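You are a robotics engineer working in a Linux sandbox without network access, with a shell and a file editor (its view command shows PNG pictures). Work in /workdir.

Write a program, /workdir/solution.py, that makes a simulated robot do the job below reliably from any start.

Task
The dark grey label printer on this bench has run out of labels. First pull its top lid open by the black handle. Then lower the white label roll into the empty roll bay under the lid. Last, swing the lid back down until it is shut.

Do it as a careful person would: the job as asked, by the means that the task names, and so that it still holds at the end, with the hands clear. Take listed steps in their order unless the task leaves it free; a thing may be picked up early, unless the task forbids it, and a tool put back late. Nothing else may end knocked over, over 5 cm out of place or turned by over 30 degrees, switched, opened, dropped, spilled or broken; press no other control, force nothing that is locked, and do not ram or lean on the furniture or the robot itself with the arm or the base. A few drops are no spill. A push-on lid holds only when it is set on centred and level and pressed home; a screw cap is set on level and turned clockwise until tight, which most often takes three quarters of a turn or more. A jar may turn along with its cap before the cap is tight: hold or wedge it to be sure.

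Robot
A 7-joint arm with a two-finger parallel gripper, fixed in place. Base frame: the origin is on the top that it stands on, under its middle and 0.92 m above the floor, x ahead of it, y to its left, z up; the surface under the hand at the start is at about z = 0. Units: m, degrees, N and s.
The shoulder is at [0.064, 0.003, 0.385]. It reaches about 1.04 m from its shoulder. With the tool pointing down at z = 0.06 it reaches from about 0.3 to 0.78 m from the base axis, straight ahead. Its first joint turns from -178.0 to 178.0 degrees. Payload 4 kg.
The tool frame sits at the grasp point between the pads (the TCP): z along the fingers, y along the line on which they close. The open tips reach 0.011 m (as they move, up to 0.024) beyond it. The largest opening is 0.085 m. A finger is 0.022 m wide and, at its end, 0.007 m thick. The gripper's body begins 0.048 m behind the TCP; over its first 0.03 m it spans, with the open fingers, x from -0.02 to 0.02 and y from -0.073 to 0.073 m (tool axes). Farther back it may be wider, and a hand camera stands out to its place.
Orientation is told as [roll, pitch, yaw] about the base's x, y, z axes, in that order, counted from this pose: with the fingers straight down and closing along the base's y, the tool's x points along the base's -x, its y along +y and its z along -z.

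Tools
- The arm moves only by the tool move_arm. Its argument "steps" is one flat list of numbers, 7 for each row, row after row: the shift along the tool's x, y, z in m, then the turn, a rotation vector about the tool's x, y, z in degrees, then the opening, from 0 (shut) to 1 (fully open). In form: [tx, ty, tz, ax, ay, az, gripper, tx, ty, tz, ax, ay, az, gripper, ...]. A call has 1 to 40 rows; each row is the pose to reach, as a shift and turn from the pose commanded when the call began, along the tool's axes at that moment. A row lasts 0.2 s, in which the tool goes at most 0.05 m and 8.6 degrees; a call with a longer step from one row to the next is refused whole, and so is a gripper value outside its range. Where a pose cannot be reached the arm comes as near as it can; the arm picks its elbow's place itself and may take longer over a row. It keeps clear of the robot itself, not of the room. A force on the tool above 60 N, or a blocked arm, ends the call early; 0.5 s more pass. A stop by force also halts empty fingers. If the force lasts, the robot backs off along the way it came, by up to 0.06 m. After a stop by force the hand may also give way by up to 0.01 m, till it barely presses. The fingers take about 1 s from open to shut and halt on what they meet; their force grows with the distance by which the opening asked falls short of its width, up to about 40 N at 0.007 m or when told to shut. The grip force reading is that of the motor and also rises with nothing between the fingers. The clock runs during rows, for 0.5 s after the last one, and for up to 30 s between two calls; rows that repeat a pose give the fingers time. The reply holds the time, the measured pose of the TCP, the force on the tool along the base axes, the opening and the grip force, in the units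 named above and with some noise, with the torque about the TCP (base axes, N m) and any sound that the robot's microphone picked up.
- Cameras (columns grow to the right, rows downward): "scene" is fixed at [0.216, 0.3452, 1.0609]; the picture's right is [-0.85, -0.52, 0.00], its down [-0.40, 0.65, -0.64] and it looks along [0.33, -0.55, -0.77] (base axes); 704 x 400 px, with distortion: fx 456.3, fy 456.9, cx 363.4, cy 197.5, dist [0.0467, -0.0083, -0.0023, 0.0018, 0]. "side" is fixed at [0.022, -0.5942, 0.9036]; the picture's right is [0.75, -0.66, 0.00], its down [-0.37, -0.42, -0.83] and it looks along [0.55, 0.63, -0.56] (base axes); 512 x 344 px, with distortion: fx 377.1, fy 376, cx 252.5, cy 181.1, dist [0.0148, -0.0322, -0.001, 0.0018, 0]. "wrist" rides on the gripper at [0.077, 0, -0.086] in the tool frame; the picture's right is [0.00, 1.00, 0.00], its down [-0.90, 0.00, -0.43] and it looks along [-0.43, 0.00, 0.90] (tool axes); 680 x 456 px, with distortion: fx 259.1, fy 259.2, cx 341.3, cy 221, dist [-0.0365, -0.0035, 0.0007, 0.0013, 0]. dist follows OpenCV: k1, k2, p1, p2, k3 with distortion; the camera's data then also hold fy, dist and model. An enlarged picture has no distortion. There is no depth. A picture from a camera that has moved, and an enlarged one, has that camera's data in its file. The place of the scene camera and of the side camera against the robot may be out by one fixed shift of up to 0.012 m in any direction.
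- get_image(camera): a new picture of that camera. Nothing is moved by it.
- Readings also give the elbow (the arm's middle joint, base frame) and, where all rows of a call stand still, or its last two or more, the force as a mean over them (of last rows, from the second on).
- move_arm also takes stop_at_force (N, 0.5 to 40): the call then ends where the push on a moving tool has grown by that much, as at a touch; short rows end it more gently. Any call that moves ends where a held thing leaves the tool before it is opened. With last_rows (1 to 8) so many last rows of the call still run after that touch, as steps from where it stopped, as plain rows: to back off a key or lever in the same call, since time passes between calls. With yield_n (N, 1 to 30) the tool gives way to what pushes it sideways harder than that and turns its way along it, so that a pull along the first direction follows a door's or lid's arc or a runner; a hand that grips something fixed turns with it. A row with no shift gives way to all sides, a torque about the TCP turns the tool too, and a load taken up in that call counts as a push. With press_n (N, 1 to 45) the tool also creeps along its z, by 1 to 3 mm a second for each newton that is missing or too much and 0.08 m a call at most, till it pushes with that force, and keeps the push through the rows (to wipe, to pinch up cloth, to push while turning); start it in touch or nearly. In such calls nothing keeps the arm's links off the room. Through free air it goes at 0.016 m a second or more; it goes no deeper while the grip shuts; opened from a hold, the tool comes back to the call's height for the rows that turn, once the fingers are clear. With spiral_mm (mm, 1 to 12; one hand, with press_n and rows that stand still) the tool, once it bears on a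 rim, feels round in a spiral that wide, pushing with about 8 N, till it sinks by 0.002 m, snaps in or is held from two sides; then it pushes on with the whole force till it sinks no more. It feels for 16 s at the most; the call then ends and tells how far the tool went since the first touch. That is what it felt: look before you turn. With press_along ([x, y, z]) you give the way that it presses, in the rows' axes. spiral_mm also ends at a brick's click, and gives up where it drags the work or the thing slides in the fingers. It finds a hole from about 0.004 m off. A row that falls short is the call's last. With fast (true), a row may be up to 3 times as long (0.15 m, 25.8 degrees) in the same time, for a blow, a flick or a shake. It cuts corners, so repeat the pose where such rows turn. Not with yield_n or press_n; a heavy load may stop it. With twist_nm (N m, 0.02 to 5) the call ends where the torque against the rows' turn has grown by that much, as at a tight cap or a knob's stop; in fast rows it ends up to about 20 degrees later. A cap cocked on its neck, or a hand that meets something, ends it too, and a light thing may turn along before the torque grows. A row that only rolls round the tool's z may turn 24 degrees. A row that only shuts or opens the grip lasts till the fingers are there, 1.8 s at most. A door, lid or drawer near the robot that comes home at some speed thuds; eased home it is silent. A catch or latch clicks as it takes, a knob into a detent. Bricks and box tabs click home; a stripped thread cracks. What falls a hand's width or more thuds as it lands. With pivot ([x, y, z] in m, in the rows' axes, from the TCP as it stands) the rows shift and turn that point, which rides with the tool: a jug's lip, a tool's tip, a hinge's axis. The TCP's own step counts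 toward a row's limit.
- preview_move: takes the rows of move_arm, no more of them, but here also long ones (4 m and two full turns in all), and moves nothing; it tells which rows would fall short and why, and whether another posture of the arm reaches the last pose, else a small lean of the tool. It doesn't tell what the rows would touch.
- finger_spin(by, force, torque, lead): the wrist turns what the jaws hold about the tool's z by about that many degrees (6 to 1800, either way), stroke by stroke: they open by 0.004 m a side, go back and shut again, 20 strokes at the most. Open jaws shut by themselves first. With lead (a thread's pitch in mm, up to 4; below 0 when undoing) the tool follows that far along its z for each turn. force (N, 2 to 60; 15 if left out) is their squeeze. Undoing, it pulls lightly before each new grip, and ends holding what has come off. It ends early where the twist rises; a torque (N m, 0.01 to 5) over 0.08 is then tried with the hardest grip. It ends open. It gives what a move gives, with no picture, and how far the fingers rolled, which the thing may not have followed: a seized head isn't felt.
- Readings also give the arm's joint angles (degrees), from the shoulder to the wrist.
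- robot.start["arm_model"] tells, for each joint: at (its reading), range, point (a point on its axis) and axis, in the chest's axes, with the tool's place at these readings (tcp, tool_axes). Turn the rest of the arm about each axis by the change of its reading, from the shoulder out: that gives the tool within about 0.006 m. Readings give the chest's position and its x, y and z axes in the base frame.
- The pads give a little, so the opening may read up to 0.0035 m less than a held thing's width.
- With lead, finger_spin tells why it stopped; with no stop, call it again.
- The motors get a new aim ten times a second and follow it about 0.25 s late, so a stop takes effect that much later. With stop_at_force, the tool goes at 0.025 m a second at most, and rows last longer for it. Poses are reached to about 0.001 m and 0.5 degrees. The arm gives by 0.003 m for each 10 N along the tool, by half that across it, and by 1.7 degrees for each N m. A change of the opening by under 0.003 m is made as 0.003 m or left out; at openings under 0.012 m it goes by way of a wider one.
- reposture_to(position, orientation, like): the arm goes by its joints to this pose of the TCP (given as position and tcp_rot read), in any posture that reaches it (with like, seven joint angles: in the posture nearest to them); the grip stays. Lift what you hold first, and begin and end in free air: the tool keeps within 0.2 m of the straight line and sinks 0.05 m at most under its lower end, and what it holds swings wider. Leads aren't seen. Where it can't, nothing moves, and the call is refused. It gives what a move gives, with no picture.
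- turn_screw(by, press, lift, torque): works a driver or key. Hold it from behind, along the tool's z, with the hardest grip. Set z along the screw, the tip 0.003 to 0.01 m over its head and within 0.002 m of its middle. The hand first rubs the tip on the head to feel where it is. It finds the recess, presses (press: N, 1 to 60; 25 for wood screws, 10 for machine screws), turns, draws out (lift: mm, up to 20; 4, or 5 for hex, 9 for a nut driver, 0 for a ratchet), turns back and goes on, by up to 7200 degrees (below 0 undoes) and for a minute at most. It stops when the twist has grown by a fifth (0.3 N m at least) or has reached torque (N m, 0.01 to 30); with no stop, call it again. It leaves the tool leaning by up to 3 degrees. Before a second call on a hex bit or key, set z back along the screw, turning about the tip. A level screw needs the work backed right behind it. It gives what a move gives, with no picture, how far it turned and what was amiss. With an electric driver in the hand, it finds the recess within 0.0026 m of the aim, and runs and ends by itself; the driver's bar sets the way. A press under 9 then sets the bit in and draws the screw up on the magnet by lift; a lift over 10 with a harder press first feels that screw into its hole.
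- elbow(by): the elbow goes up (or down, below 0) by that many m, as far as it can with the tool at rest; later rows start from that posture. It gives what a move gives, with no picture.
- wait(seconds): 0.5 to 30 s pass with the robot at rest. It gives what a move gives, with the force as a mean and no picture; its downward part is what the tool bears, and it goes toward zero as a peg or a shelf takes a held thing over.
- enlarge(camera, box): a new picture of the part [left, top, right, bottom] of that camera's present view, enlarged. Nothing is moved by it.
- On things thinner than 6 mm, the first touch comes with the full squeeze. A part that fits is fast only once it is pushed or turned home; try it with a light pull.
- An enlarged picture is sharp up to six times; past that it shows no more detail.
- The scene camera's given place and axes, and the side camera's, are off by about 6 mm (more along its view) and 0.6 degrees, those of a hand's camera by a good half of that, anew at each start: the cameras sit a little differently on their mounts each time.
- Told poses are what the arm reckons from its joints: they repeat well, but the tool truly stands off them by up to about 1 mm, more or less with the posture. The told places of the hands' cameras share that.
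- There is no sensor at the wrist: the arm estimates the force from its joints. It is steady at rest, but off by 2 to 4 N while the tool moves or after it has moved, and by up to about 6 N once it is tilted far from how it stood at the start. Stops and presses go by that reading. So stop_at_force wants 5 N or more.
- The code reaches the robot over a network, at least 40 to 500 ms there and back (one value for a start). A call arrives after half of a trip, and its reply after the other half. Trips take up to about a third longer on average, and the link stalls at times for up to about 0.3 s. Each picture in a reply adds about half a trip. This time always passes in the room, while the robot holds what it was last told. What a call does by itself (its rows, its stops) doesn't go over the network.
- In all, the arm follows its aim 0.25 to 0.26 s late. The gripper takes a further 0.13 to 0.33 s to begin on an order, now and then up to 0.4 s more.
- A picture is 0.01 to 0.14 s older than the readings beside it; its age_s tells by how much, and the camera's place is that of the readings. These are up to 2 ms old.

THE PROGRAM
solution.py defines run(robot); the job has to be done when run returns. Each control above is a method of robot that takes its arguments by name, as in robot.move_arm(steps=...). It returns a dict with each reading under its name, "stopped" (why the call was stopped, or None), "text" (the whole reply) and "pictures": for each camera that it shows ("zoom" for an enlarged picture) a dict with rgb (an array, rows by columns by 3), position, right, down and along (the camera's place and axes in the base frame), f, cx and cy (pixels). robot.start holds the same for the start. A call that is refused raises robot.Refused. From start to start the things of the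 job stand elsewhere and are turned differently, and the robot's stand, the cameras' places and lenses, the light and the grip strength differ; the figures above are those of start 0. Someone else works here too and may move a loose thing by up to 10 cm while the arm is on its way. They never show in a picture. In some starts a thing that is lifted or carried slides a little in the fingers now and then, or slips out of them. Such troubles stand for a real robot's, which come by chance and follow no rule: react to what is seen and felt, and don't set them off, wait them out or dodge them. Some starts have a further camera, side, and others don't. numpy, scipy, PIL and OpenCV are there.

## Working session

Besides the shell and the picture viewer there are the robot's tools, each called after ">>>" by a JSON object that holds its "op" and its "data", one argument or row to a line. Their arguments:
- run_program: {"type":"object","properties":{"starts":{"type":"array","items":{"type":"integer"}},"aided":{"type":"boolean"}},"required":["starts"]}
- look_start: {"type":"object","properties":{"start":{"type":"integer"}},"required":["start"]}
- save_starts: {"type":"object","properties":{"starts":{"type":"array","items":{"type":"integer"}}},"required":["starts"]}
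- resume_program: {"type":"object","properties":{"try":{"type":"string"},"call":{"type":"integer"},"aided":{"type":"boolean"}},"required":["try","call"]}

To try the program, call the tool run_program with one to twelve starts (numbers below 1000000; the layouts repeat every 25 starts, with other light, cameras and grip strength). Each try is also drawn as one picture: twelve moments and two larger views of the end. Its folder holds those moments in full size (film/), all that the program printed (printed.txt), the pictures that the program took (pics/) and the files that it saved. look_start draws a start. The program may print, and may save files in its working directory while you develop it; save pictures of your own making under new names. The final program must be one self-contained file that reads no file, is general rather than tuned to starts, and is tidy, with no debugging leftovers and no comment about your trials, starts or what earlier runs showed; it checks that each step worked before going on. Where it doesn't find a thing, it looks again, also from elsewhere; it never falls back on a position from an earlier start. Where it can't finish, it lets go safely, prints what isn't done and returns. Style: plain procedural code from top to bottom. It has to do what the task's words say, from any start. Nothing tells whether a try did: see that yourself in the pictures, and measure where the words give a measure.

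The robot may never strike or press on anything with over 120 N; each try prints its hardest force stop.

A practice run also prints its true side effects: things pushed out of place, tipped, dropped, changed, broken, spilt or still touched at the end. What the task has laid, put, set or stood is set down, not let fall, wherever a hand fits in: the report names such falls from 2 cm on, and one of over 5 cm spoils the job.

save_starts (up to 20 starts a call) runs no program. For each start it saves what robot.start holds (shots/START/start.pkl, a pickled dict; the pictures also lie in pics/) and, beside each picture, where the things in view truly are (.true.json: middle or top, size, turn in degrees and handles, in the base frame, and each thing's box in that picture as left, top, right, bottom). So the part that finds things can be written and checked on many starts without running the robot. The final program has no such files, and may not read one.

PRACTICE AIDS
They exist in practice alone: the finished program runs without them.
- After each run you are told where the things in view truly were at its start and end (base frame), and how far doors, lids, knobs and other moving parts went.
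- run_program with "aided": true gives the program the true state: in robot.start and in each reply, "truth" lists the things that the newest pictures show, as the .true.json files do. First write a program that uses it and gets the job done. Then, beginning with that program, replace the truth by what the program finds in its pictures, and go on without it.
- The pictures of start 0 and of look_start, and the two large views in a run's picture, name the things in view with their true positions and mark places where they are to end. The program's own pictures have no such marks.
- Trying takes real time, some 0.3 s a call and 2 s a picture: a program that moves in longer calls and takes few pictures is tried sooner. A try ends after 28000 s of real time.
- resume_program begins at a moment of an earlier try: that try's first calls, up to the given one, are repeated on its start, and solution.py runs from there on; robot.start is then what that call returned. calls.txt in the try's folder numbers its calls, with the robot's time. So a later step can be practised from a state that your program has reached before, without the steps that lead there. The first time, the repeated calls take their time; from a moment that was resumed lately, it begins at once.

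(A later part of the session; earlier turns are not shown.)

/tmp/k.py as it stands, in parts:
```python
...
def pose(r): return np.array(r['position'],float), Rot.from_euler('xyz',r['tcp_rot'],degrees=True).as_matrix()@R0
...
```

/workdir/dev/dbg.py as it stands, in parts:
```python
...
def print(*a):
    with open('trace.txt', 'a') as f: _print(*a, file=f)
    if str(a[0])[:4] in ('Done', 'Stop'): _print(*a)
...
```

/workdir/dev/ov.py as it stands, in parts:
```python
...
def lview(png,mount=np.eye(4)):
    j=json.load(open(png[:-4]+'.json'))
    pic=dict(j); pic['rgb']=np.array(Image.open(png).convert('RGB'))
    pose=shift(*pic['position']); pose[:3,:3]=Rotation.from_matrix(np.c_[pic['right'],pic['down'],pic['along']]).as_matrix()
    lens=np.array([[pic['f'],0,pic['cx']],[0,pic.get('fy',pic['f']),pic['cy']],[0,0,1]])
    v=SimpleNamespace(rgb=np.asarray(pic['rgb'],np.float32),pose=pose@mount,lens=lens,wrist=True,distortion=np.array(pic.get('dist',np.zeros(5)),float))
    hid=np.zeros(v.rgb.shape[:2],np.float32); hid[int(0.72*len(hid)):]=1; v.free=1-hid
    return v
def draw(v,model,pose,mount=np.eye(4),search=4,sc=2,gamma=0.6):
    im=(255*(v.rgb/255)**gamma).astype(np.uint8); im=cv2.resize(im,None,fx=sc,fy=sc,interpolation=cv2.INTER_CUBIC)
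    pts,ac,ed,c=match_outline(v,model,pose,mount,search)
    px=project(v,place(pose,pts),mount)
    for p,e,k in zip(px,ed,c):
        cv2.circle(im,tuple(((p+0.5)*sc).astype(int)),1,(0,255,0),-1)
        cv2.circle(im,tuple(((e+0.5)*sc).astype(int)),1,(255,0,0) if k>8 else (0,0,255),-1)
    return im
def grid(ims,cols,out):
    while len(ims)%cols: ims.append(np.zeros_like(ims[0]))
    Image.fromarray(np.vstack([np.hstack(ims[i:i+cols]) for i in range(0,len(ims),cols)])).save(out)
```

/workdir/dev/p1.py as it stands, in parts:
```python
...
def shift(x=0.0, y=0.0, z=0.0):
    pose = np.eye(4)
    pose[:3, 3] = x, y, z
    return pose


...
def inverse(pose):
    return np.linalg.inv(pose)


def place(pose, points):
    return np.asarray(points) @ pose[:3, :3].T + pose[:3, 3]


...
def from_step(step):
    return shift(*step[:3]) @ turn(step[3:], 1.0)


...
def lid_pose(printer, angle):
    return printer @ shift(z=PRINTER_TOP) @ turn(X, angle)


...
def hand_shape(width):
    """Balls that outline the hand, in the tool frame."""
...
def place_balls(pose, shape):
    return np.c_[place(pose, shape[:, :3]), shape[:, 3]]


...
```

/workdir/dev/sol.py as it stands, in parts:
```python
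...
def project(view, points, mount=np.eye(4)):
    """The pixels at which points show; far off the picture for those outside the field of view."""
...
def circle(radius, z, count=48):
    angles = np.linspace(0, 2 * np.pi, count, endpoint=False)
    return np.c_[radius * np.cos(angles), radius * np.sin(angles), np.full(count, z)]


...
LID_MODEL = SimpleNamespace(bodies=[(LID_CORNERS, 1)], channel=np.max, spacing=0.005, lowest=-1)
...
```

```bash
cd /workdir; cat > dev/tr.sh <<'E'
#!/bin/bash
# compact trace: tr.sh rundir [from] [to]
f=$1/trace.txt; [ -f $f ] || f=$(find $1 -name trace.txt | head -1); [ -n "$f" ] || f=$1/printed.txt
grep -v '^\.\.\.' $f | grep -v "${SKIP:-find_route}" | sed -E 's/ t[0-9.]+ p/ p/; s/ \{.stops so far.: [0-9]+\}//; s/pose\[ *-?0\. +-?0\. +-?0\. +-?0\. +-?0\. +-?0\. *\], //; s/  +/ /g; s/, /,/g' | cut -c1-${W:-190} | sed -n "${2:-1},${3:-400}p"
E
chmod +x dev/tr.sh; dev/tr.sh runs/012_start11 | grep -A16 plan_pick; dev/tr.sh runs/012_start11 | tail -12;  dev/tr.sh runs/012_start0 | tail -12
```

```text
# plan_pick -> (pose[ 0.8375 -0.0595 0.1047 0. 0. 120. ],0,6,[-8,78,0,16,-4,82,-52])
46 repost p[0.8061,-0.0768,0.149] r[-6.0,-0.1,119.8] F[0.7,0.3,0.5] op0.0563/0.1 q[-7,77,2,16,-5,82,-52]
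# spot_roll -> [ 0.836 -0.069 0.104]
# fit_model -> (pose[ 0.8371 -0.0599 0.1036 0. 0. 0. ],0.884)
49 move_a p[0.8074,-0.078,0.1355] r[-6.2,0.0,119.8] F[0.1,0.5,2.1] op0.0563/0.0 q[-7,78,2,17,-5,80,-52]
50 move_a p[0.8061,-0.0775,0.0933] r[-6.0,-0.1,119.8] F[0.3,1.2,0.3] op0.0563/0.0 q[-7,80,2,20,-5,75,-52]
51 move_a p[0.8054,-0.0779,0.0943] r[-5.3,0.0,119.8] F[1.3,-1.4,0.7] op0.0409/27.1 q[-7,81,2,18,-5,77,-52] TRUE roll ([0.837,-0.059,0.053],1)
52 move_a p[0.8055,-0.0777,0.1492] r[-6.1,0.0,119.9] F[0.1,0.5,-4.4] op0.0389/27.5 q[-7,77,2,18,-5,81,-52] TRUE roll ([0.84,-0.058,0.109],5)
53 wait TRUE roll ([0.84,-0.058,0.108],5)
# fit_model -> (pose[ 0.8349 -0.0599 0.1581 -3.6983 -4.9334 119.7754],0.889)
# measure_held -> True
# held pose[-0.0006 -0.0354 -0.006 -0.9341 0.6053 0. ]
55 repost p[0.6816,0.1939,0.3854] r[-3.0,-1.7,115.6] F[0.1,0.0,-6.2] op0.0389/27.4 q[17,50,3,32,-5,95,-80] TRUE roll ([0.715,0.211,0.343],2)
56 repost p[0.4199,0.3059,0.5643] r[0.1,-0.2,110.3] F[0.0,-0.6,-6.3] op0.0389/27.7 q[41,25,1,45,-1,110,-110] TRUE roll ([0.453,0.318,0.52],1)
57 repost p[0.287,0.499,0.4035] r[-0.9,-0.4,135.1] F[0.7,0.5,-5.8] op0.0389/27.4 q[66,33,0,61,0,85,-110] TRUE roll ([0.312,0.525,0.353],1)
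# fit_model -> (pose[ 0.3118 0.5244 0.4036 0.7594 -0.3435 134.9937],0.887)
# measure_held -> True
85 move_a p[0.3292,0.5416,0.5126] r[-10.5,-0.2,135.2] F[-0.1,-1.0,0.8] op0.0216/0.1 q[58,38,-23,35,19,99,-115]
# reach_lid -> True [1.6s]
86 move_a p[0.3291,0.5415,0.5128] r[-10.6,-0.3,134.8] F[-0.2,-1.2,1.3] op0.0101/27.2 q[58,38,-23,35,19,98,-116] TRUE lid 59.4
87 move_a p[0.2244,0.4367,0.333] r[-28.7,-0.4,134.9] F[0.8,3.6,0.9] op0.0095/27.8 q[62,13,-20,115,39,34,-156] TRUE lid 5.2
88 move_a p[0.2216,0.4339,0.3104] r[-30.9,-0.2,134.8] F[2.2,3.6,2.6] op0.0095/27.5 q[68,14,-16,120,50,30,-168] TRUE lid -0.0
89 move_a p[0.2216,0.4338,0.3102] r[-30.9,-0.2,134.8] F[1.2,0.5,0.6] op0.0213/0.0 q[68,14,-16,120,50,30,-168]
90 move_a p[0.2007,0.412,0.3634] r[-29.9,0.1,135.3] F[2.2,0.7,-0.1] op0.0213/0.0 q[64,7,-22,117,35,38,-154]
91 repost p[0.2527,0.4611,0.4204] r[-16.1,3.5,127.1] F[0.8,0.1,-0.4] op0.0213/0.0 q[67,19,-11,84,18,68,-135]
92 repost p[0.237,0.4978,0.4816] r[0.1,-0.2,135.0] F[1.3,-0.7,-0.3] op0.0213/0.2 q[70,31,0,51,0,98,-115]
# handle_contrast -> 0.652
# lid_is_shut -> True
Done: the roll stands in the bay and the lid is shut.
# reach_lid -> True
80 move_a p[0.6432,-0.2375,0.5318] r[35.3,-25.0,-16.9] F[-3.5,3.1,0.4] op0.01/39.4 q[-25,42,46,45,-73,105,-143] TRUE lid 86.0
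81 move_a p[0.6429,0.0306,0.3314] r[-30.4,-27.1,14.5] F[0.7,1.1,-0.7] op0.01/39.7 q[62,47,75,100,-32,34,-158] TRUE lid 5.2
82 move_a p[0.6427,0.0349,0.308] r[-34.2,-26.0,16.2] F[-0.9,0.6,0.5] op0.01/39.6 q[64,52,76,101,-34,33,-159] TRUE lid -0.0
83 move_a p[0.6427,0.0357,0.3065] r[-34.4,-25.5,16.6] F[0.2,0.0,-1.2] op0.0211/0.1 q[64,52,75,100,-34,33,-158]
84 move_a p[0.6122,0.061,0.3536] r[-33.7,-25.9,16.4] F[-0.9,-0.5,-0.6] op0.0211/0.1 q[72,51,85,101,-34,41,-158]
85 repost p[0.6122,0.0613,0.4129] r[-18.9,-33.4,8.9] F[0.1,-0.1,-1.4] op0.0211/0.1 q[72,35,85,101,-33,41,-159]
86 repost p[0.6429,0.1054,0.3738] r[-12.7,3.0,63.1] F[-0.5,-0.1,-1.1] op0.0211/0.2 q[37,38,42,66,-16,74,-117]
87 repost p[0.6388,0.0127,0.4806] r[0.1,-0.1,106.2] F[-2.6,-0.6,-1.5] op0.0211/0.1 q[1,41,0,32,0,107,-75]
# handle_contrast -> 0.493
# lid_is_shut -> True
Done: the roll stands in the bay and the lid is shut.
```

```bash
cd /workdir; dev/tr.sh runs/012_start11 | grep -A22 'held pose' | tail -22 | head -14;  dev/tr.sh runs/012_start0 | grep -A32 roll_is_in | head -32
```

```text
60 move_a p[0.288,0.4981,0.3694] r[-0.8,0.2,135.0] F[0.2,-0.5,-6.1] op0.0389/27.8 q[66,34,0,66,0,79,-110] TRUE roll ([0.313,0.524,0.319],0)
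61 move_a p[0.2874,0.4984,0.2] r[-1.1,0.1,135.0] F[0.7,-0.5,-3.5] op0.0389/27.8 q[66,43,1,83,0,53,-110] STOP stopped in row 7: the force on the tool changed by as much as was asked; the comm
62 move_a p[0.2872,0.4984,0.1998] r[-0.8,0.2,135.0] F[0.4,-1.4,0.5] op0.0535/0.0 q[66,43,1,82,0,54,-110]
63 move_a p[0.2883,0.4987,0.2499] r[-0.9,0.2,135.0] F[-0.1,-0.3,-0.5] op0.0535/0.1 q[66,40,1,79,0,61,-110]
64 move_a p[0.2887,0.4994,0.3738] r[-0.5,0.6,135.0] F[0.6,-0.1,0.2] op0.0535/0.1 q[66,34,2,65,0,81,-110]
# fit_model -> (pose[ 0.3126 0.5235 0.1937 0. 0. 135.069 ],0.799)
# roll_is_in_bay -> True
# plan_bar_stroke -> {'hold': {'lean': -75,'side': 0,'tilt': -15},'width': '0.021','joints': '[56,24,0,51,-10,79,-98]','end': '0','tip_over': '15','start': '66'}
# plan_finger_stroke -> {'hold': {'lean': -23,'side': 0,'tilt': 0},'width': '0.085','joints': '[66,38,0,24,8,96,-108]','end': '60','tip_over': '0'}
67 move_a p[0.2885,0.4998,0.3739] r[-0.4,0.6,135.0] F[0.6,-0.5,0.1] op0.0851/0.0 q[67,34,2,65,0,81,-110]
68 repost p[0.3347,0.5101,0.7426] r[-37.4,-5.3,135.9] F[1.3,1.4,1.0] op0.0851/0.1 q[66,23,2,24,7,96,-108]
69 repost p[0.3639,0.5767,0.5802] r[-23.4,0.2,135.1] F[1.5,0.6,0.8] op0.0851/0.0 q[67,38,2,24,7,96,-108]
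# fit_model -> (pose[ 0.4026 0.6148 0.2707 41.8166 101.1264 100.7021],0.611)
# measure_lid -> 90.241
# roll_is_in_bay -> True
# plan_bar_stroke -> {'hold': {'lean': -55,'side': 0,'tilt': -30},'width': '0.021','joints': '[-31,42,50,32,-73,109,-143]','end': '0','tip_over': '15','start': '92'}
# plan_finger_stroke -> {'hold': {'lean': -28,'side': 180,'tilt': 0},'width': '0.085','joints': '[5,45,0,22,46,109,12]','end': '86','tip_over': '15'}
58 move_a p[0.6484,-0.0574,0.3643] r[-0.4,0.0,-179.9] F[-1.3,-1.6,-0.8] op0.0851/0.1 q[-6,41,0,54,0,85,6]
59 repost p[0.5312,0.0403,0.5641] r[-0.1,0.2,-163.1] F[-1.7,-1.5,-2.0] op0.0851/0.1 q[4,25,-2,45,0,110,12]
60 repost p[0.649,-0.1616,0.572] r[42.8,0.0,-179.8] F[-0.4,-0.9,-1.3] op0.0851/0.1 q[5,45,4,22,43,108,13]
# fit_model -> (pose[ 0.6495 -0.2203 0.2701 91.8871 0.14 0.1355],0.585)
# measure_lid -> 91.887
63 move_a p[0.6495,-0.166,0.5714] r[42.8,0.0,-179.8] F[-0.8,0.1,-1.6] op0.0851/0.2 q[5,45,4,23,43,108,13]
64 move_a p[0.6499,-0.1981,0.5213] r[27.8,0.1,-179.8] F[-0.8,-0.3,-0.2] op0.0851/0.0 q[-6,45,-3,24,32,106,14]
# reach_lid -> True
65 move_a p[0.6489,-0.165,0.5217] r[27.9,0.2,-179.9] F[-2.4,-3.4,-1.1] op0.0851/0.0 q[-3,44,-3,26,32,107,11] TRUE lid 85.9
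66 move_a p[0.649,-0.1646,0.5216] r[27.9,0.2,-179.8] F[-2.2,-3.5,-0.6] op0.0851/0.1 q[-3,44,-3,26,32,107,11] TRUE lid 85.8
67 move_a p[0.6495,-0.1351,0.5714] r[42.8,0.0,-179.8] F[-0.6,-1.3,-2.4] op0.0851/0.1 q[8,46,5,20,42,111,12]
# fit_model -> (pose[ 0.6495 -0.2203 0.2701 85.6606 0.1306 0.1408],0.810)
# measure_lid -> 85.661
# plan_bar_stroke -> {'hold': {'lean': -55,'side': 0,'tilt': -30},'width': '0.021','joints': '[-31,42,50,35,-79,113,-147]','end': '0','tip_over': '0','start': '85.661'}
70 move_a p[0.6496,-0.1349,0.5712] r[42.7,0.0,-179.8] F[-1.2,-1.5,-1.9] op0.0215/0.0 q[8,46,5,20,42,111,12]
71 repost p[0.5827,-0.144,0.7114] r[40.7,14.9,180.0] F[-0.6,-0.8,-1.0] op0.0215/0.0 q[8,31,6,21,42,111,12]
72 repost p[0.5703,-0.171,0.6378] r[-1.0,18.9,116.9] F[-0.6,-1.8,-0.5] op0.0215/0.0 q[-5,30,19,25,2,112,-41]
73 repost p[0.5649,-0.1865,0.6409] r[-12.9,-16.7,58.9] F[-2.2,0.4,-0.8] op0.0215/0.1 q[-19,28,31,30,-36,112,-95]
74 repost p[0.5536,-0.2278,0.7267] r[29.5,-39.8,-13.4] F[-2.6,-0.2,-3.0] op0.0215/0.1 q[-32,27,46,34,-77,112,-148]
75 repost p[0.6143,-0.2628,0.5748] r[34.6,-25.3,-16.0] F[-1.7,-0.5,-0.5] op0.0215/0.2 q[-32,42,46,34,-76,112,-148]
# fit_model -> (pose[ 0.6495 -0.2203 0.2701 86.3563 0.1316 0.1403],0.549)
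# measure_lid -> 86.356
78 move_a p[0.6134,-0.2665,0.5746] r[35.2,-25.3,-16.4] F[-2.3,-0.9,-0.9] op0.0215/0.1 q[-33,42,45,33,-76,112,-148]
79 move_a p[0.6433,-0.2391,0.5297] r[35.2,-25.2,-16.5] F[-3.9,0.1,-2.1] op0.0215/0.0 q[-25,42,46,44,-73,105,-143]
# reach_lid -> True
80 move_a p[0.6432,-0.2375,0.5318] r[35.3,-25.0,-16.9] F[-3.5,3.1,0.4] op0.01/39.4 q[-25,42,46,45,-73,105,-143] TRUE lid 86.0
81 move_a p[0.6429,0.0306,0.3314] r[-30.4,-27.1,14.5] F[0.7,1.1,-0.7] op0.01/39.7 q[62,47,75,100,-32,34,-158] TRUE lid 5.2
82 move_a p[0.6427,0.0349,0.308] r[-34.2,-26.0,16.2] F[-0.9,0.6,0.5] op0.01/39.6 q[64,52,76,101,-34,33,-159] TRUE lid -0.0
83 move_a p[0.6427,0.0357,0.3065] r[-34.4,-25.5,16.6] F[0.2,0.0,-1.2] op0.0211/0.1 q[64,52,75,100,-34,33,-158]
```

```bash
cd /workdir; cat > dev/t8.py <<'E'
from ov import *
import re,glob
def hidehand(v,op):
    cam=shift(0.077,0,-0.086); cam[:3,:3]=Rotation.from_matrix(np.c_[[0,1,0],[-0.9,0,-0.43],[-0.43,0,0.9]]).as_matrix()
    sh=place_balls(v.pose@inverse(cam),hand_shape(op)); hid=(1-v.free).astype(np.uint8)
    for px,d,r in zip(project(v,sh[:,:3]),place(inverse(v.pose),sh[:,:3])[:,2],sh[:,3]):
        if d>r+0.02 and abs(px).max()<2000: cv2.circle(hid,(int(px[0]),int(px[1])),int(259*(r+0.005)/d)+1,1,-1)
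    v.free=1-hid.astype(np.float32)
def lidviews(run):
    txt=open(run+'/printed.txt').read().split('\n'); out=[]
    pics=sorted(glob.glob(run+'/pics/*wrist.png')); 
    calls=[l for l in open(run+'/calls.txt')]
    return txt,pics,calls
if __name__=='__main__':
    t,p,c=lidviews('runs/012_start3'); print([x[-13:-10] for x in p]); print(''.join(c[20:32])[:1200])
E
python3 dev/t8.py
```

```text
['000', '008', '012', '016', '020', '035', '041', '050', '058', '062', '069', '076', '084', '091', '100', '105', '112', '121', '126', '133', '141', '146']
21 65.7 s move_arm
22 67.3 s move_arm
23 69.4 s move_arm
24 70.5 s wait
25 70.7 s get_image
26 74.9 s move_arm
27 76.7 s reposture_to
28 77.8 s wait
29 77.9 s get_image
30 79.0 s move_arm
31 82.0 s move_arm
32 85.6 s move_arm
```

```bash
cd /workdir; cat > dev/t9.py <<'E'
from t8 import *
pr=from_step(np.array([0.5436,0.4032,-0.0003,0,0,135.3303])); mount=from_step(np.array([-0.0018,-0.0002,-0.0026,-0.0899,-0.1423,-0.0521]))
ims=[]
for n,a,op in (('035',69.9,0.021),('041',69.9,0.085),('050',90.9,0.085),('100',63.3,0.085),('105',63.3,0.021),('091',90.9,0.085)):
    v=lview(f'runs/012_start3/pics/{n}_wrist.png'); hidehand(v,op); v.pose=v.pose@mount
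    ims.append(draw(v,LID_MODEL,lid_pose(pr,a),search=3,sc=1))
grid(ims,2,'pics/a.png')
E
python3 dev/t9.py
```

```text
(no output)
```

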